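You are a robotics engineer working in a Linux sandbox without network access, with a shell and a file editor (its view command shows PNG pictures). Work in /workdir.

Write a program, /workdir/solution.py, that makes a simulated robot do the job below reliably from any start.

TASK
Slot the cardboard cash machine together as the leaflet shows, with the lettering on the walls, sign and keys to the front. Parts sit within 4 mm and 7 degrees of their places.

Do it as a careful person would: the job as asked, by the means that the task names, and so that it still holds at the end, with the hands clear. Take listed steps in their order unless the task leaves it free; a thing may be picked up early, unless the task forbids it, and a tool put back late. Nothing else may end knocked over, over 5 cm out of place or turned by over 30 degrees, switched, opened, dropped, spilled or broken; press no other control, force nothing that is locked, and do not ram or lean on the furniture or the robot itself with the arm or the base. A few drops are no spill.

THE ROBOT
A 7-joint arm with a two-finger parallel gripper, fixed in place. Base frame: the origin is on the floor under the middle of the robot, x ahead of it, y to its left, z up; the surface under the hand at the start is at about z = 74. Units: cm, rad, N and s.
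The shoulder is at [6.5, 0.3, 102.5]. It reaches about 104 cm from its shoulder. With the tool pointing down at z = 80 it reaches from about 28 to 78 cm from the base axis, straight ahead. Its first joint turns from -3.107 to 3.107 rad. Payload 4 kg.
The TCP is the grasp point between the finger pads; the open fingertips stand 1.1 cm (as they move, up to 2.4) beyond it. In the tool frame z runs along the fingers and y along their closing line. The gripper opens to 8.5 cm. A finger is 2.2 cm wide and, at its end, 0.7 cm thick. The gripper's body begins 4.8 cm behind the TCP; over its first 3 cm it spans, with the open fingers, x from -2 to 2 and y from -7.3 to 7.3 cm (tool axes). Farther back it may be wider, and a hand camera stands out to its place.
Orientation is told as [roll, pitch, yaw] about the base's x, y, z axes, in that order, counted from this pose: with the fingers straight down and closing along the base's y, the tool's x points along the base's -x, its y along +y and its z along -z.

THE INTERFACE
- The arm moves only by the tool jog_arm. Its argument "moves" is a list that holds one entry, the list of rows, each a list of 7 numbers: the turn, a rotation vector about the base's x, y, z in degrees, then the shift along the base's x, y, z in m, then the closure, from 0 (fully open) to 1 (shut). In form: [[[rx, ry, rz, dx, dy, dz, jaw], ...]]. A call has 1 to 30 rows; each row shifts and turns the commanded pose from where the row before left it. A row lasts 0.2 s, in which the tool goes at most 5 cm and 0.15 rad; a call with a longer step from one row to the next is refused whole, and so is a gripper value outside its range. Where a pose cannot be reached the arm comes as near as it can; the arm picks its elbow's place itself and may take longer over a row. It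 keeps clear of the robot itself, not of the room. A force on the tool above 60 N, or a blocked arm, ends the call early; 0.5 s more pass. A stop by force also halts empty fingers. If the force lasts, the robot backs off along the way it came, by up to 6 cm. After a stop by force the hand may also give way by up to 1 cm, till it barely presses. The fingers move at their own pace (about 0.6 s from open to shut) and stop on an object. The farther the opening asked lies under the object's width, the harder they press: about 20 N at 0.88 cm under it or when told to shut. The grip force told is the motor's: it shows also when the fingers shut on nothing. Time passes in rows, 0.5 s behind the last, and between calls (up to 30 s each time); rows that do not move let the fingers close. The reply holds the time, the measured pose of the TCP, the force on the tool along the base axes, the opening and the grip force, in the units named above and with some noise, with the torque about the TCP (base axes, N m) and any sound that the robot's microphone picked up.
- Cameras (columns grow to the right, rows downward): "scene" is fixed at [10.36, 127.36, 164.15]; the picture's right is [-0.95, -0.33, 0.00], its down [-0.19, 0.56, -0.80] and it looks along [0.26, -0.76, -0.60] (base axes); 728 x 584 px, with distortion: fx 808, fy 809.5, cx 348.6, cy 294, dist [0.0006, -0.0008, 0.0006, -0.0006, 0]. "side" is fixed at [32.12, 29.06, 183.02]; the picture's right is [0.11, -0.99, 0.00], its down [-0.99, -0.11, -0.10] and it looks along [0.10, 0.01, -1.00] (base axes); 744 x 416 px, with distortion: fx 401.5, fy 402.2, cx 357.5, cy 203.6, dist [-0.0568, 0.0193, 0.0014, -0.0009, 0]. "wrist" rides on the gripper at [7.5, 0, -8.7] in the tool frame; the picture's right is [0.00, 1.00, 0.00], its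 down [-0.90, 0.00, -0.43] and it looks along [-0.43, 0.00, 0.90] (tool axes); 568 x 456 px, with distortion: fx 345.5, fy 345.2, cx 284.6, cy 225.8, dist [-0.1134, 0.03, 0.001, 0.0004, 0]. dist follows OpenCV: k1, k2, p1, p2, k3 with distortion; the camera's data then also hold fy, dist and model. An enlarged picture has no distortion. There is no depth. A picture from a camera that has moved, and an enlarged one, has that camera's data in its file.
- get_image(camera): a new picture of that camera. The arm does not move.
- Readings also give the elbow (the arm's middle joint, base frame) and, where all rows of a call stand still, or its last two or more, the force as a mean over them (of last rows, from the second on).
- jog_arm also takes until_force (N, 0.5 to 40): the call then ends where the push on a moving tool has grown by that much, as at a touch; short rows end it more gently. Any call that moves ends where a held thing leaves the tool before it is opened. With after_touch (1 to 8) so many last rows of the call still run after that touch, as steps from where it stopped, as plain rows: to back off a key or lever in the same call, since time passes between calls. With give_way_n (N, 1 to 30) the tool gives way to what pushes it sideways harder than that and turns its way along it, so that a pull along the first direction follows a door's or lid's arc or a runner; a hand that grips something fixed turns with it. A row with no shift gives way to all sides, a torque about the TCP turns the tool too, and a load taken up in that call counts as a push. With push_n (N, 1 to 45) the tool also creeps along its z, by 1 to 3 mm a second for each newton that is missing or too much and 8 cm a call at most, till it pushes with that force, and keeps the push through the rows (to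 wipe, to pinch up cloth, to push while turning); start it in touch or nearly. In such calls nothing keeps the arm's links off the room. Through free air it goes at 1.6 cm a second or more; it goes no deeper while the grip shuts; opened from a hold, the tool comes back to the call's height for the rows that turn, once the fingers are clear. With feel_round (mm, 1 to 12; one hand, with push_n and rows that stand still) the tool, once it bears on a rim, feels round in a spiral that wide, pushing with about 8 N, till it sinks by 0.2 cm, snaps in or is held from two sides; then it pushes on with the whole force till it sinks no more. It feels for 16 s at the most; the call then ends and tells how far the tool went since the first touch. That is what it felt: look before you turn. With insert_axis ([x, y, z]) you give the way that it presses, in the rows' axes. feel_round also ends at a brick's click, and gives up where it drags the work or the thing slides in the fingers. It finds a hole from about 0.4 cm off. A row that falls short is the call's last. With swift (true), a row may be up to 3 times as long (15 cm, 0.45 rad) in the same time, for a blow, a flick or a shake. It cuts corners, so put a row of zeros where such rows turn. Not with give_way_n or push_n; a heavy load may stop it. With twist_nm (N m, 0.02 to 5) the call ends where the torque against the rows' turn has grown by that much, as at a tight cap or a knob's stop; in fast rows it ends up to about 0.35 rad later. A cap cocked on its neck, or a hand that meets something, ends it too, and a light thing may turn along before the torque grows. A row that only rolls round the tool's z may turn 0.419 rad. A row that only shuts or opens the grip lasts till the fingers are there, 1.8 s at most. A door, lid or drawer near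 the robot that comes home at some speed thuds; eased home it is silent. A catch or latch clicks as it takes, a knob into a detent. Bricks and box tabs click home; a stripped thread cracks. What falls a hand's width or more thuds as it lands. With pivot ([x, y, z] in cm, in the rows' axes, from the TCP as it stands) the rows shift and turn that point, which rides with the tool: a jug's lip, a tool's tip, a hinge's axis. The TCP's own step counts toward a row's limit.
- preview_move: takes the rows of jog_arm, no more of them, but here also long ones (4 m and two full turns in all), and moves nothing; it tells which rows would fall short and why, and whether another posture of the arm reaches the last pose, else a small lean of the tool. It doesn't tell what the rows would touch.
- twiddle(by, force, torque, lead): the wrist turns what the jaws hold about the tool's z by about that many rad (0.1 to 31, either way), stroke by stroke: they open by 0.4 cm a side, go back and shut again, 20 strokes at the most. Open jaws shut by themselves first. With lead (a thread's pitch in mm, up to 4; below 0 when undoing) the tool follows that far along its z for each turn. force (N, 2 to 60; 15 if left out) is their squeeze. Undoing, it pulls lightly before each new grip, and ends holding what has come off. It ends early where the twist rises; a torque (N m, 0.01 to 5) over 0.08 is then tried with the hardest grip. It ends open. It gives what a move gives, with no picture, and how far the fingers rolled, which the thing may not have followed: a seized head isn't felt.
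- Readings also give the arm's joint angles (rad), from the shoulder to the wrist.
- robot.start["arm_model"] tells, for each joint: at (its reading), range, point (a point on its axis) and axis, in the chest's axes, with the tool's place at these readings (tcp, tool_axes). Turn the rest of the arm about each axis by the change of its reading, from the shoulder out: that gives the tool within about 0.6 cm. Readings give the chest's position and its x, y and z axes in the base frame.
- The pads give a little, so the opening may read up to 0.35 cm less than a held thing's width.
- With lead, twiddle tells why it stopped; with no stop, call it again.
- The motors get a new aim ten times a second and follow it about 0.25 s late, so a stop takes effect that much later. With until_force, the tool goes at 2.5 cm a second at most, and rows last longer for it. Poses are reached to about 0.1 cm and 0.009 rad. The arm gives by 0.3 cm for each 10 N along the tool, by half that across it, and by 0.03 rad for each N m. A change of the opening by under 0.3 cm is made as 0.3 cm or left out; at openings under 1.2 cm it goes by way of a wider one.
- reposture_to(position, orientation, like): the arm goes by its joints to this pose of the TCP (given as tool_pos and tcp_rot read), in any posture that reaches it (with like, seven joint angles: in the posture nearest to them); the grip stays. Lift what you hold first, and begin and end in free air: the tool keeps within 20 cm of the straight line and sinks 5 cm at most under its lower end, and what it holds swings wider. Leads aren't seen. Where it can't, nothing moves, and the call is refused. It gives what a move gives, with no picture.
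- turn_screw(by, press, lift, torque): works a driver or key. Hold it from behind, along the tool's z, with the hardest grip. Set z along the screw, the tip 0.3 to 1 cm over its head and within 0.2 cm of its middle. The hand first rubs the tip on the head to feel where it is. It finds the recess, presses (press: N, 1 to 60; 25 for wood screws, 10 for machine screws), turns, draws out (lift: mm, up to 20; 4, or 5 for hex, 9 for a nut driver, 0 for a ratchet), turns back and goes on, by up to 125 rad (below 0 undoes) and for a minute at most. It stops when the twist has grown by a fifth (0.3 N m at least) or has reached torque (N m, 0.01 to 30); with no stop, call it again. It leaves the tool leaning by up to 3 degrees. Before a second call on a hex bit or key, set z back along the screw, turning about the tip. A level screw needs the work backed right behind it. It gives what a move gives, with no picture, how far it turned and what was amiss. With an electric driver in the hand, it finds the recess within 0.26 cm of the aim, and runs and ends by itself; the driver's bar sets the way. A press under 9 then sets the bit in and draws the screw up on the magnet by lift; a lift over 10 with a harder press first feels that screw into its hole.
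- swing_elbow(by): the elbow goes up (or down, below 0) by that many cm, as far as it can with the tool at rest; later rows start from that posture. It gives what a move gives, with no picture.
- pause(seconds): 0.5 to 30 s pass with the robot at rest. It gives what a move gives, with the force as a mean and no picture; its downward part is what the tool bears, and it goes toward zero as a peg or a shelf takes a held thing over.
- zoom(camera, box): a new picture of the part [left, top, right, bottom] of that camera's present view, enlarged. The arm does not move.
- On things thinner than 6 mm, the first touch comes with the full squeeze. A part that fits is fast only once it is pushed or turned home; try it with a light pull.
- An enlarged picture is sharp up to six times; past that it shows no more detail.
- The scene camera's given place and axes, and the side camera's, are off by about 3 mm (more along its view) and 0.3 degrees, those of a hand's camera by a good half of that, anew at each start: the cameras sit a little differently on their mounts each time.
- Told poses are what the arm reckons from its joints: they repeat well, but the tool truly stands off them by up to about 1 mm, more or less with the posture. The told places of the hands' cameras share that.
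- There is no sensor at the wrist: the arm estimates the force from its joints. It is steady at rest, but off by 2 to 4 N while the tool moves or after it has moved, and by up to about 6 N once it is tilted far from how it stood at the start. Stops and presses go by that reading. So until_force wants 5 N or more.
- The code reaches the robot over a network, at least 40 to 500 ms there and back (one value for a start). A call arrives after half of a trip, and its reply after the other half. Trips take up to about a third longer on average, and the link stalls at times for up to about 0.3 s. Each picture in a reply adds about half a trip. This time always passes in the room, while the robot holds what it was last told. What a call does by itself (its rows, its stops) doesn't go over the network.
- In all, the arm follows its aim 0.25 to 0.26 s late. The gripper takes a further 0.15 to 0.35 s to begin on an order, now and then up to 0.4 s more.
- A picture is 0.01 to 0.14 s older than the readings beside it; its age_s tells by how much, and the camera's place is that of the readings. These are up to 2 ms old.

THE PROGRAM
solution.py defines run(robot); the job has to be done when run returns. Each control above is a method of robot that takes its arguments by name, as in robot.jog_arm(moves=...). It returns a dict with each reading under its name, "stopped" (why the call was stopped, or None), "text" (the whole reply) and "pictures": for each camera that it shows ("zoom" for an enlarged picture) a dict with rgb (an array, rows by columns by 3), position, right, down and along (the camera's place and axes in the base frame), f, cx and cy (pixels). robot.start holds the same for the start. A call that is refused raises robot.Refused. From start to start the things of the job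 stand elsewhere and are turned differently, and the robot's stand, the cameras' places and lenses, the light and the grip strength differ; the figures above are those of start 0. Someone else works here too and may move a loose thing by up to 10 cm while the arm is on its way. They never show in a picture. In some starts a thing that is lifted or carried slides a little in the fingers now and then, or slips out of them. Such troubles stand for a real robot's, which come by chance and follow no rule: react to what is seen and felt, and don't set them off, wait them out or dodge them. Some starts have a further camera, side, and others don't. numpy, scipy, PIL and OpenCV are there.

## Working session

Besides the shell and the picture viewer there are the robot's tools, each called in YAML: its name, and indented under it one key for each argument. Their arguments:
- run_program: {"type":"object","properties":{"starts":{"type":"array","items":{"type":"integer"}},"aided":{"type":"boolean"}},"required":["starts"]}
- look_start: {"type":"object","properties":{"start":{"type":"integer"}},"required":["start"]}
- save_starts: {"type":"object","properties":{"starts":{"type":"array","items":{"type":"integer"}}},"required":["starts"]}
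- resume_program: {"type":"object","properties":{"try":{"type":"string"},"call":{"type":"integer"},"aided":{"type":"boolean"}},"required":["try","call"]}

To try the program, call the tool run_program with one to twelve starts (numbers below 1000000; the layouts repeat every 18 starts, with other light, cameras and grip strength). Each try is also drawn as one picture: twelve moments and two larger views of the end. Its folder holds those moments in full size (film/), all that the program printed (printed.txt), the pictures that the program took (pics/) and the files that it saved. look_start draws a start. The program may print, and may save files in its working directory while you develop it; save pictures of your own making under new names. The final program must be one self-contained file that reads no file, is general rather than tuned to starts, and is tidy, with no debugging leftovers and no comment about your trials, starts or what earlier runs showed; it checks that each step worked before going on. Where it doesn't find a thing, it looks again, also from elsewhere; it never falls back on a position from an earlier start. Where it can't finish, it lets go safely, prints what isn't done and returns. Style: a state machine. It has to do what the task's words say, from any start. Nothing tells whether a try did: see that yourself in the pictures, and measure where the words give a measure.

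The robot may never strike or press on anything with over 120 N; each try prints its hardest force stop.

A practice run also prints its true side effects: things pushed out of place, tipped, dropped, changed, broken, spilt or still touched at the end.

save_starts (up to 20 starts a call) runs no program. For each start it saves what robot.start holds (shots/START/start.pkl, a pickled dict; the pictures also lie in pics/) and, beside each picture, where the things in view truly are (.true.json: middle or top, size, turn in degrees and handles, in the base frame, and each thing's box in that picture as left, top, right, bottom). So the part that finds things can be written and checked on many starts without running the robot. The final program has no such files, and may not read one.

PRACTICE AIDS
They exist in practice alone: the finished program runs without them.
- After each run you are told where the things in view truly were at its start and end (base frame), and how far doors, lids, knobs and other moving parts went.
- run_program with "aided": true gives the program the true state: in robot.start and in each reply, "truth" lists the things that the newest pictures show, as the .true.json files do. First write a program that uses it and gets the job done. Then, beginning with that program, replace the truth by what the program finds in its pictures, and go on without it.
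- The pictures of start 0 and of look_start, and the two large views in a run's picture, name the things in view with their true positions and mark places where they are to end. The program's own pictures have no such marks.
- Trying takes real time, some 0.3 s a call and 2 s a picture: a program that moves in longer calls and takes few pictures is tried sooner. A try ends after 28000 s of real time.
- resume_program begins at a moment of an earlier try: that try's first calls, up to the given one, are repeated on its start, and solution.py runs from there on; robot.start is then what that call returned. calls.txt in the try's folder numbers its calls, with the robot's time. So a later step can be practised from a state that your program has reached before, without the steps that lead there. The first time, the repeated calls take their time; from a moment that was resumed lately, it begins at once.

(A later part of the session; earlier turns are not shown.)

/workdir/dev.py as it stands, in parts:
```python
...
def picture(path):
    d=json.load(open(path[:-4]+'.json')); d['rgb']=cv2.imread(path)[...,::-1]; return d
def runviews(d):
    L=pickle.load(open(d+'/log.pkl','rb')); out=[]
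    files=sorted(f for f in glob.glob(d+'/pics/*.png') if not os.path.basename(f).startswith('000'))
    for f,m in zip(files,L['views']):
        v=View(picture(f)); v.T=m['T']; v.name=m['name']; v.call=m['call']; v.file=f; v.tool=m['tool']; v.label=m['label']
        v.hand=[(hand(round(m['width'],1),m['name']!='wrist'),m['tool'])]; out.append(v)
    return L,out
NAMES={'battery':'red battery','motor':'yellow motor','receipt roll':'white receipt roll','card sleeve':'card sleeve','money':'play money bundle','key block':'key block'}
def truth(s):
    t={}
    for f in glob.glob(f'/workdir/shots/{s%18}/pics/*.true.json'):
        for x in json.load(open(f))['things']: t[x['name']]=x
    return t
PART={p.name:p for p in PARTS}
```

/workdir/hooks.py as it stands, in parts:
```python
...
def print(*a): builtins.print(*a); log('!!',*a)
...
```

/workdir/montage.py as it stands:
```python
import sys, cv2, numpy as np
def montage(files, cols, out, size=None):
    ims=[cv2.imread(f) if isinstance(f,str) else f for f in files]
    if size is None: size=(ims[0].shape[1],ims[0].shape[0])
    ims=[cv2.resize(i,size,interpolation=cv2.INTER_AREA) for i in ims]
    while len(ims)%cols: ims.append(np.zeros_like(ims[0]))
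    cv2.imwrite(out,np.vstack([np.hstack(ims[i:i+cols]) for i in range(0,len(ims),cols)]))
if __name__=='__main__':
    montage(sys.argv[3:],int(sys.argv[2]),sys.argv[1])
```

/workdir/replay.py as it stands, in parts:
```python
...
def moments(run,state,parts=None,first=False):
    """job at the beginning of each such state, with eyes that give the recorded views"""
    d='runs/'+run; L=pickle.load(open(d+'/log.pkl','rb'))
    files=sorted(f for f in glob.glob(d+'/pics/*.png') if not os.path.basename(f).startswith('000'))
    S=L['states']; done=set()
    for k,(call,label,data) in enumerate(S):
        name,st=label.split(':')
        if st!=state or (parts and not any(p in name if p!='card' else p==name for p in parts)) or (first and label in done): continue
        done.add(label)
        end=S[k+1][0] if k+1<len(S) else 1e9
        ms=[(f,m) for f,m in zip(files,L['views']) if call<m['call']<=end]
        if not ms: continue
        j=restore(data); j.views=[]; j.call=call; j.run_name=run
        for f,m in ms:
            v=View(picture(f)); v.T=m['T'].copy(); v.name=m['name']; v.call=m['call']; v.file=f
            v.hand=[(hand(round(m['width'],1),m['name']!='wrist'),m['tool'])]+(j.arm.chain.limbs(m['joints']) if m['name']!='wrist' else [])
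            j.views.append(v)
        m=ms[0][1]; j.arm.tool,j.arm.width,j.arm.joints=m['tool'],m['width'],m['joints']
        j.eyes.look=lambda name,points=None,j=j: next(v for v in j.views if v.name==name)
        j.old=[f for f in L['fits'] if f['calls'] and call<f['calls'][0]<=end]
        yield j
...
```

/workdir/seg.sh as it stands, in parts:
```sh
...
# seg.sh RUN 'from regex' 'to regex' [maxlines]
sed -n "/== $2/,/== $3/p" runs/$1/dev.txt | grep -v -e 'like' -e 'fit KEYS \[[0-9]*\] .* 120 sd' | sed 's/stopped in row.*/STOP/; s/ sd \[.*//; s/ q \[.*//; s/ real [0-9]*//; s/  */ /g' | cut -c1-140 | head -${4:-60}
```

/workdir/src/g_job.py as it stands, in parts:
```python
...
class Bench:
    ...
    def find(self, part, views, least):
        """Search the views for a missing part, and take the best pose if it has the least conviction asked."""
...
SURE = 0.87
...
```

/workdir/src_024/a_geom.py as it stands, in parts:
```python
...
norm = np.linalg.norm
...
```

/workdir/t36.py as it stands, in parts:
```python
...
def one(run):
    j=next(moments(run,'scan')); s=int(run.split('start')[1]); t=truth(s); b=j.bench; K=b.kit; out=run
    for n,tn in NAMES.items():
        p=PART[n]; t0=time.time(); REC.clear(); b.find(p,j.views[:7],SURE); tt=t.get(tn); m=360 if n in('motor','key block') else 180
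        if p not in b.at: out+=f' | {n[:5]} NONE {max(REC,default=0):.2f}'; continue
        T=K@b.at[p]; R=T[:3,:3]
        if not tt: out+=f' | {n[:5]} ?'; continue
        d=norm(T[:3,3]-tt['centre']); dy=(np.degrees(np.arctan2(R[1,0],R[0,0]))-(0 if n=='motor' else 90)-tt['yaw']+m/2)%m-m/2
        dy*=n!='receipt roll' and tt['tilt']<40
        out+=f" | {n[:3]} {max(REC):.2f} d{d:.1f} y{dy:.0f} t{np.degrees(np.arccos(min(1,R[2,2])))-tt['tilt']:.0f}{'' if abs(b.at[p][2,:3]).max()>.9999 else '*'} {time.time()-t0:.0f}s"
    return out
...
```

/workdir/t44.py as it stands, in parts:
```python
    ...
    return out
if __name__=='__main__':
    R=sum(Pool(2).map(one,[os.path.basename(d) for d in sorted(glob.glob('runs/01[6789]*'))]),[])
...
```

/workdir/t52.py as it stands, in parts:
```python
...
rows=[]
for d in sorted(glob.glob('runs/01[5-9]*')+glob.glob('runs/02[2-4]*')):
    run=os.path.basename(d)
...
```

View /workdir/v/o.png

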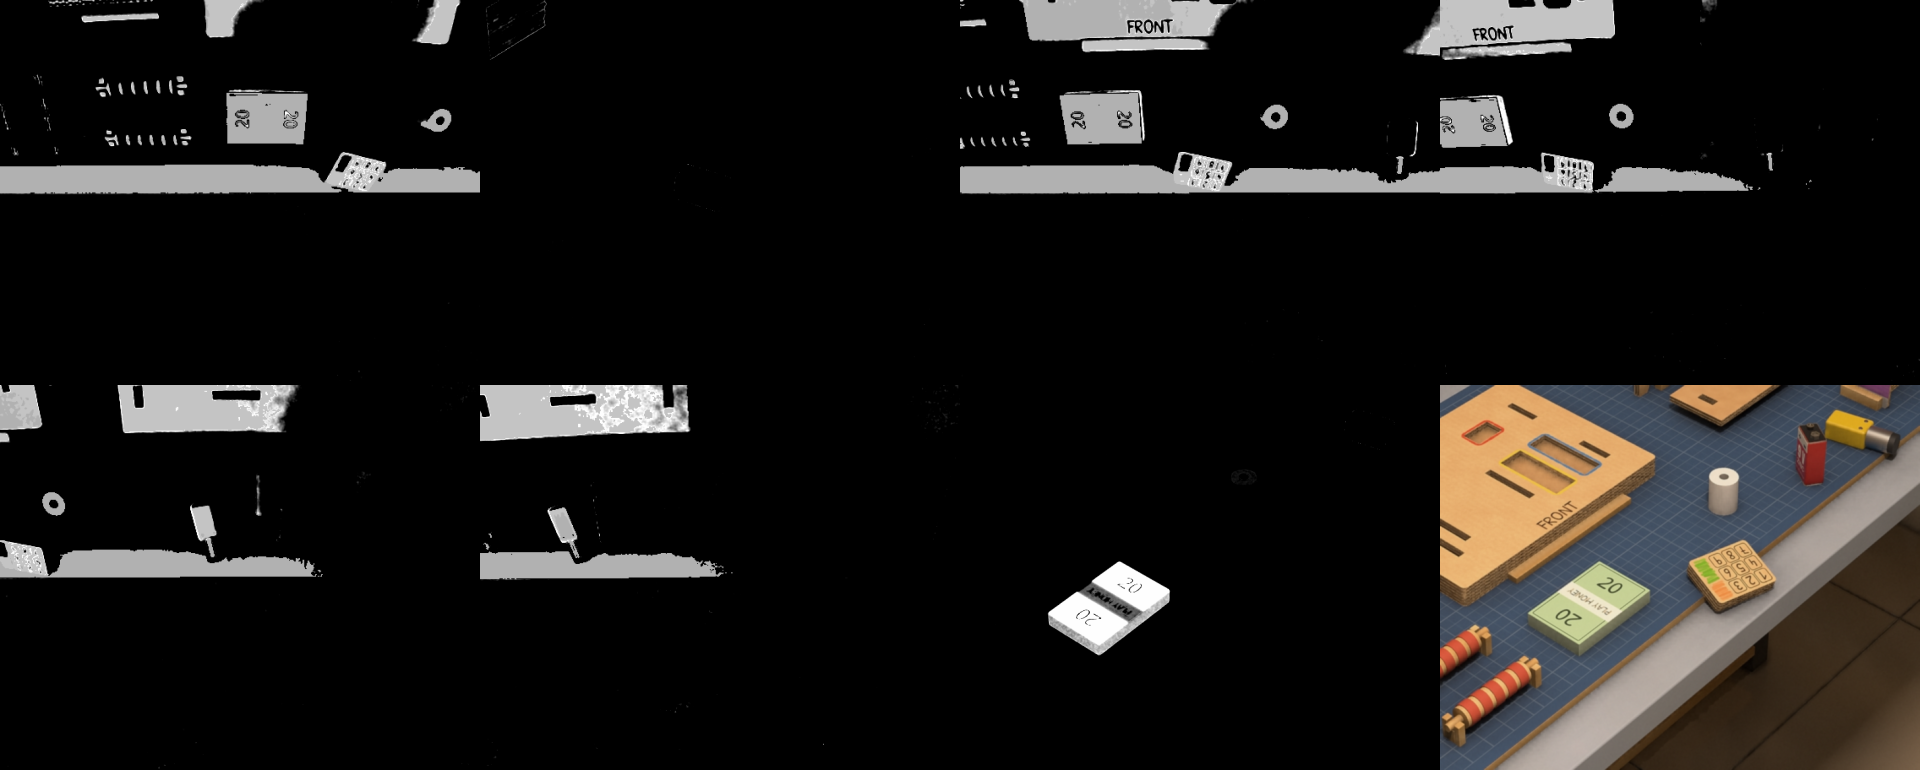

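```bash
cd /workdir; cat > t54.py <<'E'
from replay import *
from multiprocessing import Pool
import dev
REC=[]
_c=conviction
def conviction(*a):
    r=_c(*a); REC.append(r); return r
dev.conviction=conviction
def one(a):
    run,gw,gs=a
    j=next(moments(run,'scan')); s=int(run.split('start')[1]); t=truth(s); b=j.bench; K=b.kit; out=f'{run[4:]} {gw} {gs}'
    for v in j.views: v.rgb=cv2.GaussianBlur((picture(v.file)['rgb']*np.float32(gw if v.name=='wrist' else gs)).clip(0,255),(0,0),.7)
    for n,tn in NAMES.items():
        p=PART[n]; REC.clear(); b.find(p,j.views[:7],SURE); tt=t.get(tn); m=360 if n in('motor','key block') else 180
        if p not in b.at: out+=f' | {n[:5]} NONE {max(REC,default=0):.2f}'; continue
        T=K@b.at[p]; R=T[:3,:3]
        if not tt: out+=f' | {n[:5]} ?'; continue
        d=norm(T[:3,3]-tt['centre']); dy=(np.degrees(np.arctan2(R[1,0],R[0,0]))-(0 if n=='motor' else 90)-tt['yaw']+m/2)%m-m/2
        dy*=n!='receipt roll' and tt['tilt']<40; dt=np.degrees(np.arccos(min(1,R[2,2])))-tt['tilt']
        out+=f" | {n[:3]} {max(REC):.2f}"+f" d{d:.1f} y{dy:.0f} t{dt:.0f}"*int(d>.35 or abs(dy)>4 or 5<abs(dt)<175)
    return out
if __name__=='__main__':
    R={d.split('start')[1]:os.path.basename(d) for d in sorted(glob.glob('runs/01[6-9]*')+glob.glob('runs/02[2-4]*'))}
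    gw,gs=map(float,sys.argv[1:3])
    for s in Pool(2).imap(one,[(r,gw,gs) for r in R.values()]): print(s,flush=True)
E
OMP_NUM_THREADS=1 python t54.py 1 1 2>&1 | tail -30
```

```text
start1 1.0 1.0 | bat 0.95 | mot 0.99 | rec 1.05 | car 1.06 | mon 1.18 | key 1.06
start14 1.0 1.0 | bat 0.99 | mot 0.98 | rec 1.09 | car 1.00 | mon 1.14 | key 1.06
start20 1.0 1.0 | bat 1.01 | mot 1.07 | rec 0.92 | car 1.05 | mon 1.16 | key 1.14
start22 1.0 1.0 | bat 1.00 | mot 1.04 | rec 1.02 | car 1.06 | mon 1.17 | key 1.07
start23 1.0 1.0 | bat 0.94 | mot 1.03 | rec 0.94 | car 0.99 | mon 1.11 | key 0.98
start24 1.0 1.0 | bat 0.97 | mot 1.04 | rec 1.07 | car 0.99 | mon 1.16 | key 1.03
start25 1.0 1.0 | bat 0.97 | mot 1.03 | rec 1.01 | car 1.04 | mon 1.17 | key 1.09
start27 1.0 1.0 | bat 1.01 | mot 1.01 | rec 1.10 | car 0.99 | mon 1.12 | key 1.11
start28 1.0 1.0 | bat 0.93 | mot 1.03 | rec 1.10 | car 1.09 | mon 1.19 | key 1.10
start29 1.0 1.0 | bat 0.99 | mot 0.99 | rec 0.98 | car 0.94 | mon 1.13 | key 1.13
start31 1.0 1.0 | bat 0.99 | mot 0.97 | rec 0.98 | car 1.10 | mon 1.08 | key 1.10
start34 1.0 1.0 | bat 0.92 | mot 0.99 | rec 1.07 | car 1.00 | mon 1.13 | key 1.10
start39 1.0 1.0 | bat 0.98 | mot 1.06 | rec 1.10 | car 1.01 | mon 1.20 | key 1.12
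start44 1.0 1.0 | bat 1.00 | mot 1.02 | rec 1.05 | car 0.99 | mon 1.18 | key 1.13
start49 1.0 1.0 | bat 0.97 | mot 0.95 | rec 0.91 | car 1.07 | mon 1.02 | key 1.04
start50 1.0 1.0 | bat 0.96 | mot 0.96 | rec 1.10 | car 0.97 | mon 1.15 | key 1.14
start52 1.0 1.0 | bat 0.92 | mot 1.01 | rec 1.11 | car 1.01 | mon 1.15 | key 1.13
start0 1.0 1.0 | bat 0.97 | mot 0.96 | rec 1.05 | car 1.07 | mon 1.07 | key 0.97
start3 1.0 1.0 | bat 0.97 | mot 1.07 | rec 1.05 | car 0.99 | mon 1.19 | key 1.12
start4 1.0 1.0 | bat 1.03 | mot 1.03 | rec 1.00 | car 1.04 | mon 1.19 | key 1.07
start9 1.0 1.0 | bat 1.03 | mot 1.04 | rec 1.13 | car 0.98 | mon 1.12 | key 1.11
start13 1.0 1.0 | bat 0.99 | mot 1.01 | rec 1.00 | car 1.07 | mon 1.11 | key 1.12
start2 1.0 1.0 | bat 0.96 | mot 1.00 | rec 0.93 | car 1.07 | mon 1.08 | key 1.08
start6 1.0 1.0 | bat 1.01 | mot 1.04 | rec 1.11 | car 0.99 | mon 1.10 | key 0.99
```

```bash
cd /workdir; OMP_NUM_THREADS=1 timeout 570 python t54.py 1.4 1.25 2>&1 | tail -30
```

```text
start1 1.4 1.25 | bat 0.98 | mot 0.99 | rec 1.05 | car 1.06 | mon 0.95 | key 0.94
start14 1.4 1.25 | bat 1.00 | mot 0.97 | rec 1.08 | car 1.00 | mon 0.96 | key 1.00
start20 1.4 1.25 | bat 1.01 | mot 1.05 | rec 0.90 | car 1.05 | mon 1.02 | key 1.09
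start22 1.4 1.25 | bat 1.00 | mot 1.01 | rec 1.01 | car 1.06 | mon 1.08 | key 0.99
start23 1.4 1.25 | bat 0.94 | mot 1.01 | recei NONE 0.84 | car 0.99 | mon 0.89 | key 0.93
start24 1.4 1.25 | bat 0.98 | mot 1.03 | rec 1.06 | car 1.00 | mon 1.08 | key 0.90
start25 1.4 1.25 | bat 0.98 | mot 1.04 | rec 1.02 | car 1.04 | mon 1.04 | key 1.02
start27 1.4 1.25 | bat 1.02 | mot 1.01 | rec 1.10 | car 1.00 | mon 0.92 | key 1.06
start28 1.4 1.25 | bat 0.94 | mot 1.00 | rec 1.11 | car 1.10 | mon 1.07 | key 1.06
start29 1.4 1.25 | bat 0.99 | mot 0.98 | rec 0.93 | car 0.95 | mon 1.04 | key 1.06
start31 1.4 1.25 | bat 0.98 | mot 0.96 | recei NONE 0.49 | car 1.10 | mon 0.92 | key 0.96
start34 1.4 1.25 | bat 0.92 | mot 0.97 | rec 1.08 | car 1.01 | mon 1.00 | key 1.03
start39 1.4 1.25 | bat 0.98 | mot 1.06 | rec 1.10 | car 1.02 | mon 1.08 | key 1.06
start44 1.4 1.25 | bat 1.01 | mot 1.02 | rec 1.03 | car 0.99 | mon 1.10 | key 1.07
start49 1.4 1.25 | bat 0.97 | mot 0.92 | recei NONE 0.42 | car 1.08 | money NONE 0.83 | key 0.91
start50 1.4 1.25 | bat 0.97 | mot 0.96 | rec 1.09 | car 0.98 | mon 1.06 | key 1.09
start52 1.4 1.25 | bat 0.93 | mot 0.98 | rec 1.08 | car 1.01 | mon 1.01 | key 1.08
start0 1.4 1.25 | bat 0.96 | mot 0.90 | rec 0.91 | car 1.04 | mon 0.88 | key 0.87 d0.1 y179 t143
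start3 1.4 1.25 | bat 0.98 | mot 1.05 | rec 1.05 | car 1.01 | mon 1.10 | key 1.02
start4 1.4 1.25 | bat 1.03 | mot 1.00 | rec 0.96 | car 1.04 | mon 1.10 | key 0.99
start9 1.4 1.25 | bat 1.03 | mot 1.02 | rec 1.11 | car 0.99 | mon 0.92 | key 1.03
start13 1.4 1.25 | bat 0.98 | mot 0.99 | rec 0.89 | car 1.07 | mon 0.92 | key 1.01
start2 1.4 1.25 | bat 0.98 | mot 0.97 | recei NONE 0.76 | car 1.07 | mon 0.92 | key 0.99
start6 1.4 1.25 | bat 1.00 | mot 1.02 | rec 1.09 | card  NONE 0.69 | mon 1.07 | key 0.88 d33.5 y107 t86
```

```bash
cd /workdir; awk '/== back wall:plan/{f=1} f' runs/024_start6/dev.txt | grep -v -e like -e '  fit ' -e 'find ' | sed 's/ real [0-9]*//; s/  */ /g' | cut -c1-250 | head -42; echo ......; awk '/card: it has slipped/{f=1} f' runs/024_start6/dev.txt | grep -e 'find card' -e '^==' -e '!!' -e choose_grasp | uniq -c | cut -c1-200 | tail -22
```

```text
== back wall:plan call 377
 choose_grasp c1.56 w0.6 o1.6 r1.7 tcp[ 0.00 -3.72 6.87] z[ 0.00 0.26 -0.97] cam[ 0.00 -0.97 -0.26] 1s
== back wall:approach call 377
 379 jog 17 t 554.9 [69.99, -4.93, 93.19] F [-0.1, -1.3, -1.8] w 1.55 0.0 q [2.7, -1.0, 2.5, 0.8, 0.3, 1.5, -1.5] 5s 
== back wall:grip call 381
 382 jog 1 t 556.2 [70.09, -4.82, 92.79] F [0.1, -0.8, -1.5] w 1.55 0.1 1s 
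 383 jog 9 un=7 t 558.5 [70.16, -3.78, 89.13] F [0.0, -0.9, -1.7] w 1.55 0.1 2s 
 384 jog 2 un=7 t 559.5 [70.1, -3.72, 88.6] F [-0.1, -1.1, -1.7] w 1.55 0.1 1s 
 385 jog 1 t 560.5 [70.09, -3.7, 88.59] F [0.0, -1.5, -1.9] w 0.6 41.3 2s 
 386 jog 3 t 561.6 off [ 3.32 -28.97 -0.06] rot [ 0.09 0.61 -0.46] F [-0.4, -1.3, -0.8] w 0.6 41.5 3s 
== back wall:carry call 386
 preview 17 would fall short: row 12, 13, 14, 15, 16 (row 12: joint 1 at its end (1 is at the shoulder); short by 0.9 cm and 0.0 rad; another posture of the arm reaches the last pose)
 preview 30 would fall short: row 24, 25, 26, 27, 28, 29, 30 (row 24: joint 1, 7 at its end (1 is at the shoulder); short by 1.2 cm and 0.262 rad; another posture of the arm reaches the last pose)
 389 jog 21 t 566.7 off [-28.97 -22.93 35.95] rot [-0.14 -1.66 -0.32] F [-0.2, -3.4, -1.1] w 0.6 41.0 q [2.0, -0.0, 2.2, 1.2, -0.3, 2.0, -1.5] 7s 
 390 rep t 573.3 off [-30.95 -8.82 35.90] rot [ 0.20 0.06 -0.15] F [0.0, -2.8, -1.4] w 0.6 41.6 q [2.2, -0.0, 1.9, 1.2, -0.2, 1.9, -1.9] 10s 
 preview 16 would fall short: row 10, 11, 12, 13, 14, 15 (row 10: joint 1, 6 at its end (1 is at the shoulder); short by 2.2 cm and 0.035 rad; another posture of the arm reaches the last pose)
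!! back wall: no clear way for the arm
== back wall:recover call 391
== back wall:put_back call 391
== back wall:carry call 391
 393 jog 21 t 578.4 off [ 0.10 -0.09 2.24] rot [-0.35 -0.28 0.10] F [-2.1, -0.3, -0.5] w 0.6 41.1 q [2.6, -1.1, 2.2, 0.8, 0.5, 1.5, -1.7] 8s 
== back wall:align call 393
== back wall:insert call 395
 396 jog 2 un=8 t 580.9 off [-0.04 -0.04 1.40] rot [-0.09 0.26 -0.21] F [-1.9, -0.6, -1.4] w 0.6 41.2 3s 
 397 jog 12 un=6 t 583.9 off [ 0.01 -0.01 -0.21] rot [-0.20 0.26 0.08] F [-0.2, -0.2, 2.2] w 0.6 41.5 8s 
== back wall:release call 397
 398 jog 1 t 585.0 off [-0.02 0.00 -0.44] rot [-0.09 0.26 0.08] F [0.4, -0.5, -0.5] w 1.6 0.1 3s 
 399 jog 4 t 586.5 [70.2, -5.05, 93.4] F [0.6, -0.2, -3.0] w 1.6 0.1 3s 
== back wall:choose call 399 mem 755
== back wall:scan call 399
 401 jog 15 t 590.2 [41.88, -12.89, 96.07] F [-1.9, -3.0, -2.4] w 8.53 0.0 q [1.8, -0.7, 1.6, 1.9, 0.8, 1.3, -0.5] 3s 
 405 jog 5 t 592.0 [41.95, -0.39, 95.97] F [-1.2, -1.2, -1.8] w 8.53 0.0 1s 
 408 jog 6 t 594.0 [41.85, 12.16, 96.04] F [-0.2, -2.0, -1.5] w 8.53 0.1 2s 
 411 jog 5 t 595.8 [41.98, 24.6, 96.05] F [-0.4, -1.7, -1.6] w 8.53 0.0 2s 
 preview 5 would fall short: row 2, 3 (row 2: joint 1 at its end (1 is at the shoulder); short by 3.0 cm and 0.0 rad; another posture of the arm reaches the last pose)
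 preview 30 would fall short: row 14, 15, 16, 17, 18, 19, 20, 21, 22, 23, 24, 25, 26, 27, 28, 29, 30 (row 14: joint 1 at its end (1 is at the shoulder); short by 0.6 cm and 0.244 rad; another posture of the arm reaches the last pose)
 415 jog 7 t 598.0 [42.01, 24.58, 112.27] F [-0.3, -1.0, -1.9] w 8.53 0.1 2s 
 416 rep t 604.0 [38.52, 33.53, 112.27] F [0.0, -2.7, -2.0] w 8.53 0.1 q [0.9, 0.4, 0.2, 1.2, -0.1, 1.6, -0.8] 6s 
 418 jog 7 t 606.0 [41.94, 37.11, 96.14] F [0.7, -1.3, -1.3] w 8.53 0.0 2s 
 422 jog 11 t 619.4 [51.12, 59.72, 106.37] F [-1.7, -2.1, -2.8] w 8.53 0.0 q [0.9, 0.8, 0.1, 0.6, -0.1, 1.3, -0.9] 3s 
 426 jog 7 t 621.6 [52.73, 46.17, 107.93] F [0.7, -2.7, -2.2] w 8.53 0.0 2s 
 429 jog 7 t 623.8 [57.11, 33.75, 108.66] F [-0.8, -1.7, -2.1] w 8.53 0.1 2s 
......
      1      choose_grasp c6.51 w5.0 o7.2 r6.1 tcp[0.00 2.11 0.59] z[ 0.00 -0.99  0.13] cam[ 0.00 -0.13 -0.99] 6s
      2      choose_grasp None 0s
      1      choose_grasp c6.51 w5.0 o7.2 r6.1 tcp[0.00 2.11 0.59] z[ 0.00 -0.99  0.13] cam[0.00 0.13 0.99] 3s
      1      choose_grasp c6.78 w5.0 o7.2 r6.1 tcp[ 0.00  2.07 -0.22] z[ 0.00 -0.79 -0.61] cam[ 0.00 -0.61  0.79] 0s
      1      choose_grasp c6.46 w5.0 o7.2 r6.1 tcp[ 0.00  1.87 -1.19] z[ 0.00 -0.61 -0.79] cam[ 0.00  0.79 -0.61] 0s
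      1      choose_grasp c6.23 w5.0 o7.2 r6.1 tcp[0.00 1.75 1.21] z[ 0.00 -0.50 -0.87] cam[ 0.00  0.87 -0.50] 0s
      1      choose_grasp c6.64 w5.0 o7.2 r6.1 tcp[0.00 1.75 1.21] z[ 0.00 -0.50 -0.87] cam[ 0.00  0.87 -0.50] 0s
      1      choose_grasp c6.71 w5.0 o7.2 r6.1 tcp[0.00 2.10 0.70] z[ 0.00 -0.79 -0.61] cam[ 0.00 -0.61  0.79] 0s
      1      choose_grasp None 0s
      1      choose_grasp c6.43 w5.0 o7.2 r6.1 tcp[ 0.00 -1.89 -1.19] z[ 0.00  0.61 -0.79] cam[ 0.00 -0.79 -0.61] 0s
      1      choose_grasp c6.07 w5.0 o7.2 r6.1 tcp[ 0.00 -1.89  0.62] z[ 0.00  0.61 -0.79] cam[ 0.00 -0.79 -0.61] 0s
      1      choose_grasp c6.45 w5.0 o7.2 r6.1 tcp[ 0.00 -1.89  0.62] z[ 0.00  0.61 -0.79] cam[ 0.00 -0.79 -0.61] 0s
      1      choose_grasp c6.71 w5.0 o7.2 r6.1 tcp[ 0.00 -2.12  0.70] z[ 0.00  0.79 -0.61] cam[0.00 0.61 0.79] 0s
      1      choose_grasp c6.40 w5.0 o7.2 r6.1 tcp[ 0.00 -1.89  0.62] z[ 0.00  0.61 -0.79] cam[ 0.00 -0.79 -0.61] 0s
      1      choose_grasp None 1s
      2      choose_grasp None 0s
      1      choose_grasp c4.28 w5.0 o7.2 r6.1 tcp[ 0.00 -2.03 -0.02] z[0.00 1.00 0.00] cam[ 0.00  0.00 -1.00] 1s
      3      choose_grasp None 0s
      1      choose_grasp c4.28 w5.0 o7.2 r6.1 tcp[ 0.00 -2.03 -0.02] z[0.00 1.00 0.00] cam[0.00 0.00 1.00] 1s
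      1      choose_grasp c6.71 w5.0 o7.2 r6.1 tcp[ 0.00 -2.12  1.20] z[ 0.00  0.87 -0.50] cam[0.00 0.50 0.87] 0s
      1      choose_grasp None 0s
      1 !! card: there is no way to take hold of it
```

```bash
cd /workdir; python - <<'E'
import re,glob
for d in sorted(glob.glob('runs/01[7-9]*')+glob.glob('runs/02[2-4]*')):
    t=open(d+'/dev.txt').read(); Q=[[float(x) for x in q.split(',')] for q in re.findall(r' q \[(.*?)\]',t)]
    s=''.join('.' if abs(q[2])<.5 else 'o' if abs(q[2])<.9 else 'x' if q[1]>0 else 'F' for q in Q)
    print(d[5:],len(re.findall(' rep ',t)),t.count('joint 1'),s[:130])
E
grep -e ' q \[' runs/024_start6/dev.txt | sed 's/ F \[.* q / q /; s/ t [0-9.]*//; s/rot.*q/q/' | cut -c1-100 | sed -n 14,44p
```

```text
017_start23 0 0 .xooxo.oooxooooo....xxo..oxxxx..oo...o......
017_start24 0 0 .xox.o.ox..oooooo....oxxo.ooxxxxxxo.....oo...
017_start25 0 0 .o.......o.x.....o...oo.......oooo.......o.....
017_start27 0 0 oo.....o..o...............ooo........oooo.
017_start28 0 0 .oo..o..oooooo....oxxo.ooxx..oo...........
017_start29 0 0 .xooxoo...ooo.......ooxo.oooo..oo..........
017_start31 1 0 .........o..o.o.oxoooooo..o...oxo.....o.oooo..
017_start34 0 0 oo..o........................oo.........oo.
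018_start14 0 0 o.o...oo..............oooo.o......oo............o.
018_start25 0 0 .o.......oo.....oooo....oo.................o.ooxxx.o....o.
018_start31 5 0 .....o..o.o.oo.o.oxoo.xxooxoo..........oo.o..o...
018_start34 0 0 .o..
019_start31 1 0 ..................o....oxx..........ooo.oooo..oo....o.oo.....
019_start34 0 0 oo..o...o..........o.......oo...ooo.....o..
019_start39 1 0 ..o..o....o..........o....ooooo..............
019_start44 0 0 .....o.o.....x......ooooo.o..........x.o....o..x..oxoo.o
022_start44 0 0 .........x.......oo.o..ooooo..........x...oooo.o
022_start49 1 0 .........oo.....ooooo.......xx...oxxoxxxooooxoo
022_start50 1 0 o.oo.............oo..........oooooooooooooooo..o..o.....o.xooooxox
022_start52 1 0 ..........o..............oooo..o.......oooo.o
023_start0 1 0 ..o.......o.....o.......o.......o..........o.
023_start3 0 0 .o...............o.ooooooooxxxo.xo
023_start4 0 0 .ooxoooxooxoxoo...oxxxo....o.o........o.ooo.o.oox.ooxxoxoo
023_start9 0 0 ........o.o....o.....o.oo....o.oo......oo
024_start13 0 0 .xooooooo...o.xo.xxx..o..........oxxo.xxxxoxxxxxxxxooxxxxxxxxxxxxxxxxxxxxxxx.xxxxxxoxxxxoxxxxxxoxx
024_start14 0 0 o.o...oo.o....ox.oo.............o.....o..xox
024_start2 1 0 ..o...........oooo.o.o.....o.......o.o......oxxoo........xooxoxxoo...o.xo.xxxxxxxxxxxxo.xo...o.xooo
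024_start6 3 7 ....o..o...o...ooxxxxFFFFF...o....oo.oxxxxxx.oooo.o....ooo.............oox.o
   233 jog 14 off [0.03 0.02 2.26] q [1.2, 0.8, 0.4, 1.8, 1.2, 0.4, 1.1] 6s 
   238 jog 15 off [-0.06 -0.04  0.45] q [1.2, 0.8, 0.4, 1.8, 1.3, 0.3, 1.0] 10s 
   245 jog 29 [41.84, 36.98, 96.04] q [1.1, 0.6, 0.5, 1.4, -0.3, 1.2, -0.6] 6s 
   262 jog 11 [59.17, -18.96, 108.61] q [-0.1, 0.7, 0.7, 0.8, -0.4, 1.7, 0.6] 2s 
   302 jog 19 [59.95, -2.63, 85.06] q [0.6, 1.1, 1.3, 1.5, -1.0, 1.4, -0.8] 5s 
   311 jog 14 off [-0.05 -0.01  7.18] q [1.1, 1.0, 1.4, 1.4, -1.0, 1.5, -1.4] 6s 
   322 jog 17 [41.99, 37.14, 95.99] q [1.4, 0.8, 1.2, 1.4, -0.7, 1.4, -0.2] 4s 
   339 jog 11 [59.07, -18.87, 108.57] q [0.0, 0.8, 1.1, 0.9, -0.7, 1.8, 0.7] 3s 
   379 jog 17 [69.99, -4.93, 93.19] q [2.7, -1.0, 2.5, 0.8, 0.3, 1.5, -1.5] 5s 
   389 jog 21 off [-28.97 -22.93  35.95] q [2.0, -0.0, 2.2, 1.2, -0.3, 2.0, -1.5] 7s 
   390 rep  off [-30.95  -8.82  35.90] q [2.2, -0.0, 1.9, 1.2, -0.2, 1.9, -1.9] 10s 
   393 jog 21 off [ 0.10 -0.09  2.24] q [2.6, -1.1, 2.2, 0.8, 0.5, 1.5, -1.7] 8s 
   401 jog 15 [41.88, -12.89, 96.07] q [1.8, -0.7, 1.6, 1.9, 0.8, 1.3, -0.5] 3s 
   416 rep  [38.52, 33.53, 112.27] q [0.9, 0.4, 0.2, 1.2, -0.1, 1.6, -0.8] 6s 
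   422 jog 11 [51.12, 59.72, 106.37] q [0.9, 0.8, 0.1, 0.6, -0.1, 1.3, -0.9] 3s 
   442 jog 9 [37.05, -18.86, 108.57] q [-0.4, 0.1, 0.2, 1.6, -0.0, 1.4, 0.6] 2s 
   462 jog 15 [58.42, 29.32, 108.62] q [0.3, 0.8, -0.6, 0.7, 0.4, 1.7, 0.9] 3s 
   465 jog 26 [58.38, 27.18, 108.67] q [0.5, 0.7, -0.0, 0.8, 0.0, 1.6, -2.1] 5s 
   468 jog 15 [59.62, 28.29, 108.57] q [0.4, 0.7, -0.3, 0.7, 0.2, 1.7, -0.6] 3s 
   472 jog 9 [41.92, 37.09, 96.04] q [0.6, 0.6, -0.3, 1.4, 0.2, 1.2, -1.0] 2s 
   489 jog 10 [59.11, -18.93, 108.57] q [-0.4, 0.6, -0.1, 0.8, 0.1, 1.7, 0.3] 2s 
   529 jog 17 [70.25, -4.87, 93.17] q [-0.0, 1.0, 0.5, 0.7, -0.6, 1.6, -1.2] 4s 
   538 jog 15 off [-0.04  0.06 15.13] q [0.4, 0.9, 0.5, 0.5, -0.7, 1.7, -1.8] 6s 
   550 jog 15 [41.9, 37.18, 96.02] q [1.0, 0.6, 0.3, 1.4, -0.2, 1.2, -0.7] 3s 
   567 jog 11 [59.0, -18.98, 108.64] q [-0.1, 0.7, 0.5, 0.8, -0.3, 1.7, 0.5] 3s 
   607 jog 19 [65.09, -2.72, 87.05] q [0.5, 1.1, 1.2, 1.2, -1.0, 1.4, -0.9] 4s 
   616 jog 11 off [ 0.60 -8.28 11.39] q [0.7, 0.9, 1.3, 0.9, -0.9, 1.8, -1.5] 5s 
   617 pau  se=1 off [ 0.62 -8.24 11.20] q [0.7, 0.9, 1.3, 0.9, -0.9, 1.8, -1.4] 4s 
   620 jog 15 [64.03, 12.87, 105.8] q [0.6, 0.8, 1.1, 0.8, -0.7, 1.8, 0.1] 3s 
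   631 jog 10 [41.94, 37.01, 96.05] q [1.4, 0.8, 1.1, 1.4, -0.7, 1.4, -0.3] 3s 
   648 jog 11 [59.16, -18.95, 108.63] q [0.0, 0.8, 1.1, 0.8, -0.7, 1.8, 0.7] 3s 
```

```bash
cd /workdir; grep -l swing_elbow *.py src_0*/*.py; grep -h -e ' swi ' runs/*/dev.txt 2>/dev/null | head -5; grep -h ' rep ' runs/01[7-9]*/dev.txt runs/02*/dev.txt | cut -c1-170
```

```text
hooks.py
solution.py
   1 rep  t 9.8 [58.82, 8.61, 106.58] F [-0.3, 1.8, -0.2] w 8.51 0.0 q [0.2, 0.6, 0.0, 1.0, -0.0, 1.6, -0.1] 8s 
   1 rep  t 10.1 [58.78, 8.63, 106.56] F [0.1, 1.4, -0.4] w 8.51 0.0 q [0.1, 0.6, -0.0, 1.0, 0.0, 1.5, -0.2] 9s 
   185 rep  t 353.2 [31.96, 30.64, 111.66] F [-0.5, 1.8, -1.0] w 4.64 0.0 q [0.4, 0.5, -0.3, 1.1, -0.3, 1.9, -0.9] 2s 
   254 rep  t 500.0 [31.19, 29.94, 111.62] F [0.5, 1.6, -1.4] w 4.64 0.1 q [0.5, 0.5, -0.2, 1.1, -0.4, 2.0, 2.3] 7s 
   260 rep  t 507.8 [51.52, 19.51, 111.68] F [-0.2, 2.3, -0.9] w 8.51 0.2 q [0.5, 0.4, 0.2, 1.2, -0.1, 1.5, 1.2] 3s 
   274 rep  t 528.9 [31.97, 30.64, 111.7] F [0.6, 0.9, -2.1] w 4.6 0.2 q [0.4, 0.5, -0.3, 1.1, -0.2, 1.9, -0.9] 3s 
   1 rep  t 9.9 [58.83, 8.65, 106.55] F [0.0, 1.5, -0.5] w 8.51 0.0 q [0.2, 0.6, 0.0, 1.0, -0.0, 1.6, -0.2] 7s 
   1 rep  t 9.3 [49.05, 9.05, 106.61] F [-1.8, 2.9, -1.0] w 8.53 0.1 q [0.2, 0.3, 0.1, 1.4, -0.0, 1.4, -0.2] 7s 
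   1 rep  t 9.4 [60.31, 7.9, 106.52] F [-0.7, 2.6, 0.4] w 8.52 0.0 q [0.2, 0.6, 0.0, 1.0, -0.0, 1.6, -0.1] 9s 
   345 rep  t 515.2 off [-36.67   9.09  35.95] rot [ 0.03 -0.20  0.08] F [0.3, 0.4, -0.4] w 0.61 17.2 q [-1.1, 0.1, -0.1, 1.1, 0.5, 1.7, -1.2] 3s 
   1 rep  t 9.0 [59.36, 9.18, 106.6] F [-0.1, 2.0, -0.5] w 8.51 0.0 q [0.2, 0.6, 0.0, 1.0, -0.0, 1.6, -0.2] 9s 
   1 rep  t 9.4 [50.32, 13.72, 106.59] F [-2.1, -0.9, 0.9] w 8.51 0.0 q [0.3, 0.4, 0.1, 1.3, -0.0, 1.4, -0.3] 8s 
   1 rep  t 9.3 [48.46, 10.32, 106.55] F [0.7, -0.1, 0.8] w 8.51 0.0 q [0.3, 0.3, 0.1, 1.4, -0.0, 1.4, -0.2] 8s 
   390 rep  t 573.3 off [-30.95  -8.82  35.90] rot [ 0.20  0.06 -0.15] F [0.0, -2.8, -1.4] w 0.6 41.6 q [2.2, -0.0, 1.9, 1.2, -0.2, 1.9, -1.9] 10s 
   416 rep  t 604.0 [38.52, 33.53, 112.27] F [0.0, -2.7, -2.0] w 8.53 0.1 q [0.9, 0.4, 0.2, 1.2, -0.1, 1.6, -0.8] 6s 
   690 rep  t 1041.5 [48.73, 23.89, 112.28] F [0.9, -1.0, -2.4] w 8.53 0.0 q [0.7, 0.4, 0.2, 1.2, -0.1, 1.6, 1.1] 4s 
```

```bash
cd /workdir; awk '/card: it has slipped/{f=1} f' runs/024_start6/dev.txt | grep -e 'find card' -e '^==' -e '!!' | cut -c1-200 | tail; python - <<'E'
from dev import *
L,V=runviews('runs/024_start6'); c=[v for v in V if v.label=='card:scan']; print([(v.call,v.name) for v in c[:6]])
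montage([cv2.imread(v.file) for v in c[:3]],3,'v/o.png',(640,512))
E
```

```text
!! card: it has slipped out of the fingers
== card:recover call 1093 real 2921
== card:choose call 1094 real 2922 mem 846
== card:scan call 1094 real 2922
     find card 5 [-13.92 -16.28  -1.74 -79.83 -49.73  50.16] [(1.14, -13.9, -16.3, -1.7), (1.14, -13.9, -16.3, -1.7), (1.14, -13.9, -16.3, -1.7)] 19s
== card:plan call 1105 real 2953
== card:inspect call 1105 real 2953
== card:choose call 1115 real 2993 mem 846
== card:plan call 1115 real 2993
!! card: there is no way to take hold of it
[(1097, 'wrist'), (1098, 'scene'), (1101, 'wrist'), (1104, 'wrist'), (1105, 'scene')]
```

View /workdir/v/o.png

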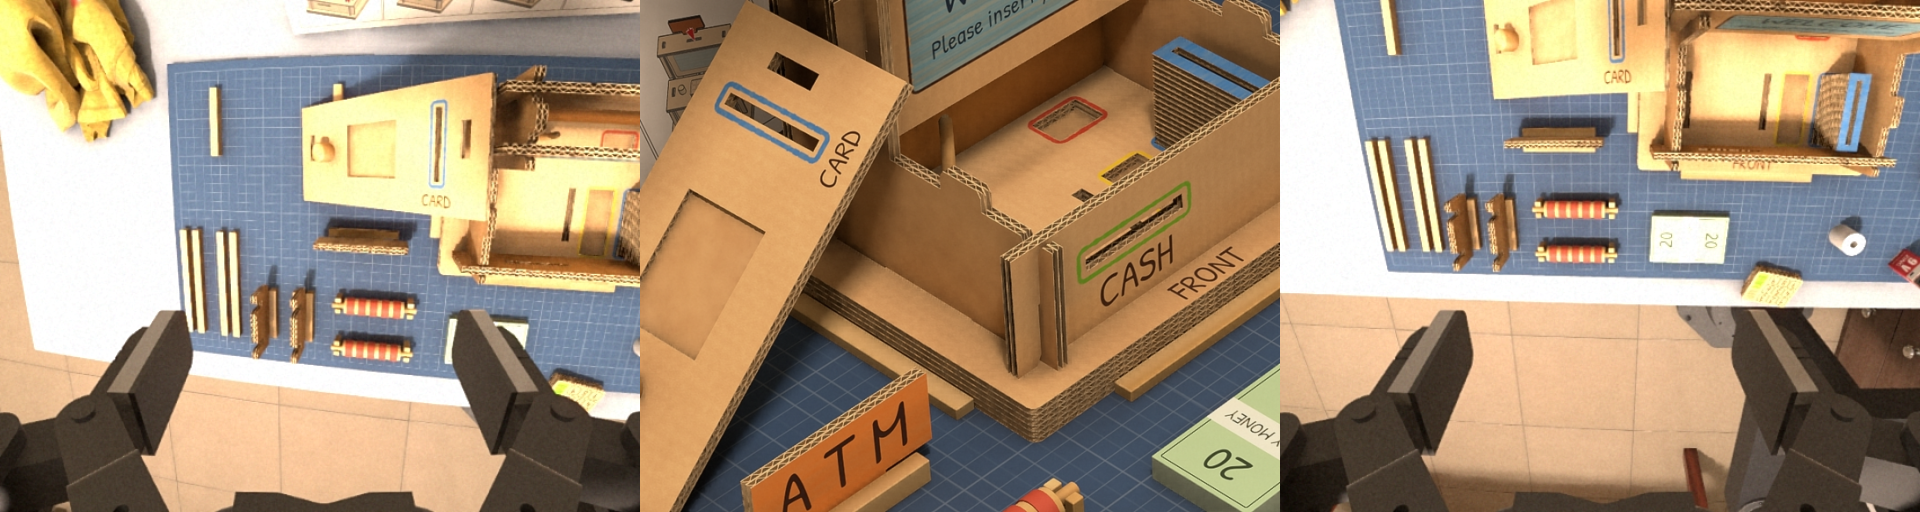

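```bash
cd /workdir; sed -i "s/if not os.path.basename(f).startswith('000'))/if not os.path.basename(f).startswith('000')); files.sort(key=lambda f:int(os.path.basename(f).split('_')[0]))/" dev.py replay.py; python - <<'E'
from dev import *
L,V=runviews('runs/024_start6'); c=[v for v in V if v.label=='card:scan']; print([(v.call,v.name,v.file[-14:]) for v in c[:6]])
montage([cv2.imread(v.file) for v in c[:3]],3,'v/o.png',(640,512))
E
```

```text
[(1097, 'wrist', '1152_wrist.png'), (1098, 'scene', '/1153_zoom.png'), (1101, 'wrist', '1156_wrist.png'), (1104, 'wrist', '1159_wrist.png'), (1105, 'scene', '/1160_zoom.png')]
```

View /workdir/v/o.png

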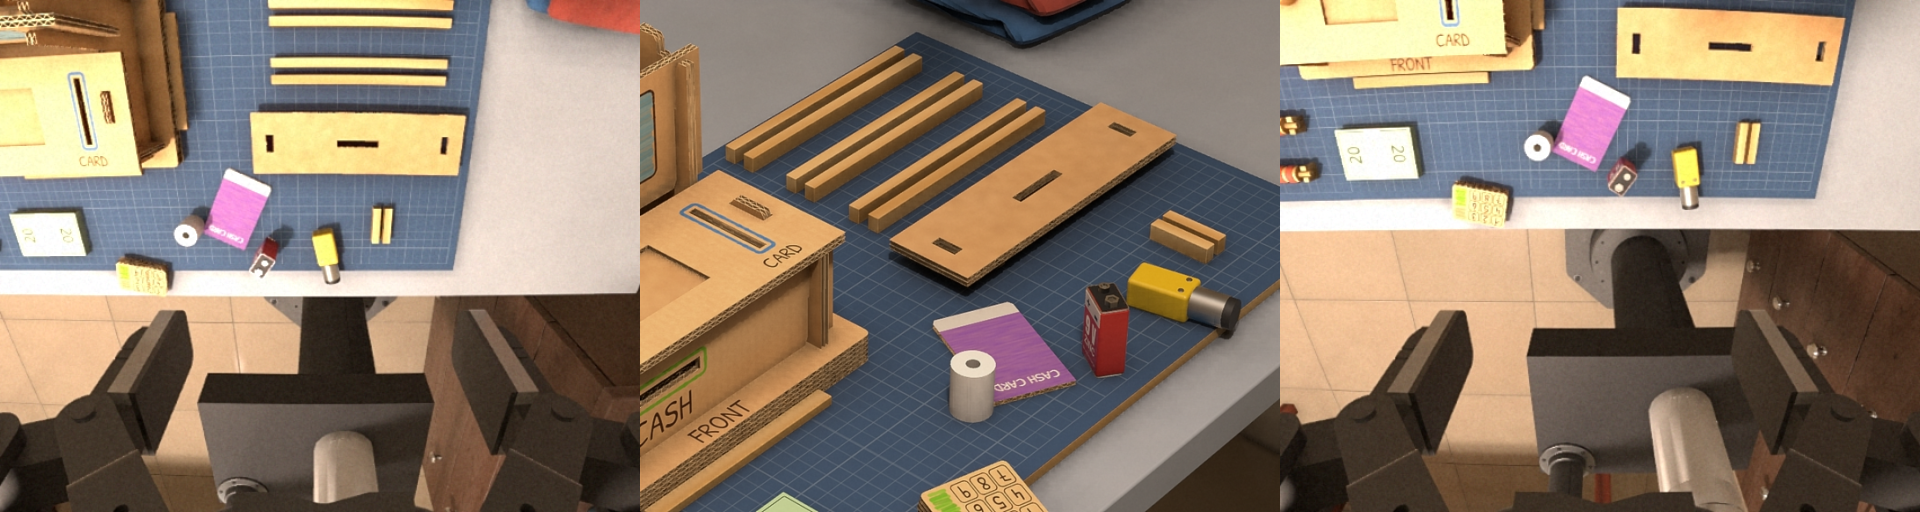

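```bash
cd /workdir; for r in 024_start2 024_start6 024_start13 024_start14; do python - $r <<'E'
import re,sys
t=open('runs/'+sys.argv[1]+'/dev.txt').read(); out=[]
for s in t.split('\n== '):
    h=s.split(' call')[0]
    if h.endswith(':insert'):
        c=re.findall(r'jog (\d+) (un=\d+)? ?t [\d.]+ off \[ *\S+ +\S+ +(\S+)\].*?\ds (stopped)?',s)
        out.append(h[:-7][:7]+':'+' '.join(f"{float(z):.1f}{'!' if st else ''}" if u else '~' for n,u,z,st in c))
print(sys.argv[1],' | '.join(out)[:1700])
E
done
```

```text
024_start2 card sl:1.0 0.6! 0.0! | right s:1.6 1.1! ~ 0.1 | left si:1.6 0.9! ~ 0.7! ~ -0.0 | front w:6.4 1.5 -0.0! | back wa:14.5 9.6 3.6 0.6! 0.6! 0.6! 0.5! | back wa:-0.1 -0.1 | screen:8.5 3.6 -0.0 | deck:1.4 0.1 | card:1.3 -0.3 | card:6.6 4.8! ~ 4.7! 4.8! ~ 4.7! 4.7! ~ 4.7! ~ | card:5.1 0.8! ~ 0.8! 0.8! ~ 0.8! 0.8! ~ 0.8! ~ | card:0.3 0.1! | card:-0.1 -0.1 | key blo:0.8 -0.1! | roof:1.4 1.2! ~ 1.2! 1.2! ~ 1.2! 1.2! ~ 1.2! ~ | roof:1.5 1.2! ~ 1.2! 1.2! ~ 0.9! ~ 0.9! 0.9! ~ 0.9! ~ | roof:1.5 1.2! ~ 1.1! 1.1! ~ 1.1! 1.1! ~ 1.1! ~ | roof:1.4 0.9! ~ -0.0 | sign:1.6 -0.1!
024_start6 card sl:1.0 0.0 | right s:1.6 0.1! | left si:1.6 0.9! ~ -0.0 | front w:6.4 1.5 -0.1 | back wa:1.4 -0.2 | back wa:14.5 9.7 3.6 -0.0! | screen:1.2 1.4 -0.1 | screen:8.3 3.4 0.0! | deck:1.4 0.1
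024_start13 card sl:1.0 0.0! | right b:1.6 0.1! | left be:1.6 0.9! ~ 0.1 | back ro:2.4 0.0! | front r:2.5 2.1! ~ 1.6! ~ 0.3! 0.1 | money:1.2 -0.0 | right s:1.9! 1.8 1.8! 1.8! ~ | right s:3.0! 2.8! 2.1! 2.0! 1.9! 1.8! ~ | right s:2.6! 2.5! 2.5! 2.5! ~ | right s:2.7! 2.7! 2.7! ~ | right s:1.4 1.4 0.8! ~ 0.7! 0.7! ~ 0.7! 0.8! ~ 0.7! ~ | right s:1.5 0.9! ~ 0.9! 0.7! 0.8! ~ 0.8! ~ | right s:1.5 0.9! ~ 0.9! 0.8! ~ -0.2 | back ro:0.6 0.5! 0.5! | left be:1.4 1.5 1.4 0.9! ~ 0.9! 0.9! ~ 0.9! 0.9! ~ 0.9! ~ | left be:1.5 0.9! ~ 0.9! 0.9! ~ 0.9! 0.9! ~ 0.9! ~ | left be:1.4 0.9! ~ 0.9! 0.9! ~ 0.9! 0.9! ~ 0.9! ~ | left be:1.5 1.0! ~ 1.0! 0.9! ~ 0.9! 0.9! ~ 0.9! ~ | left be:1.4 0.9! ~ 1.0! 0.9! ~ 0.9! 0.5! 0.5! ~ | left be:1.5 0.6! 0.6! 0.5! 0.5! 0.6! 0.6! ~ | left be:1.4 0.5! 0.5! 0.5! 0.5! 0.5! 0.5! ~
024_start14 battery:1.2 0.0! | motor:1.0 0.0 | receipt:4.4 0.1 -0.0 | card sl:0.9 0.5! -0.0! | right s:1.5 0.9! ~ 0.9! 0.9! ~ 0.9! 1.1! ~ 1.1! ~ | right s:1.6 1.1! ~ 0.1 | left si:1.6 1.0! ~ 0.9! -0.1 | front w:1.4 0.1!
```

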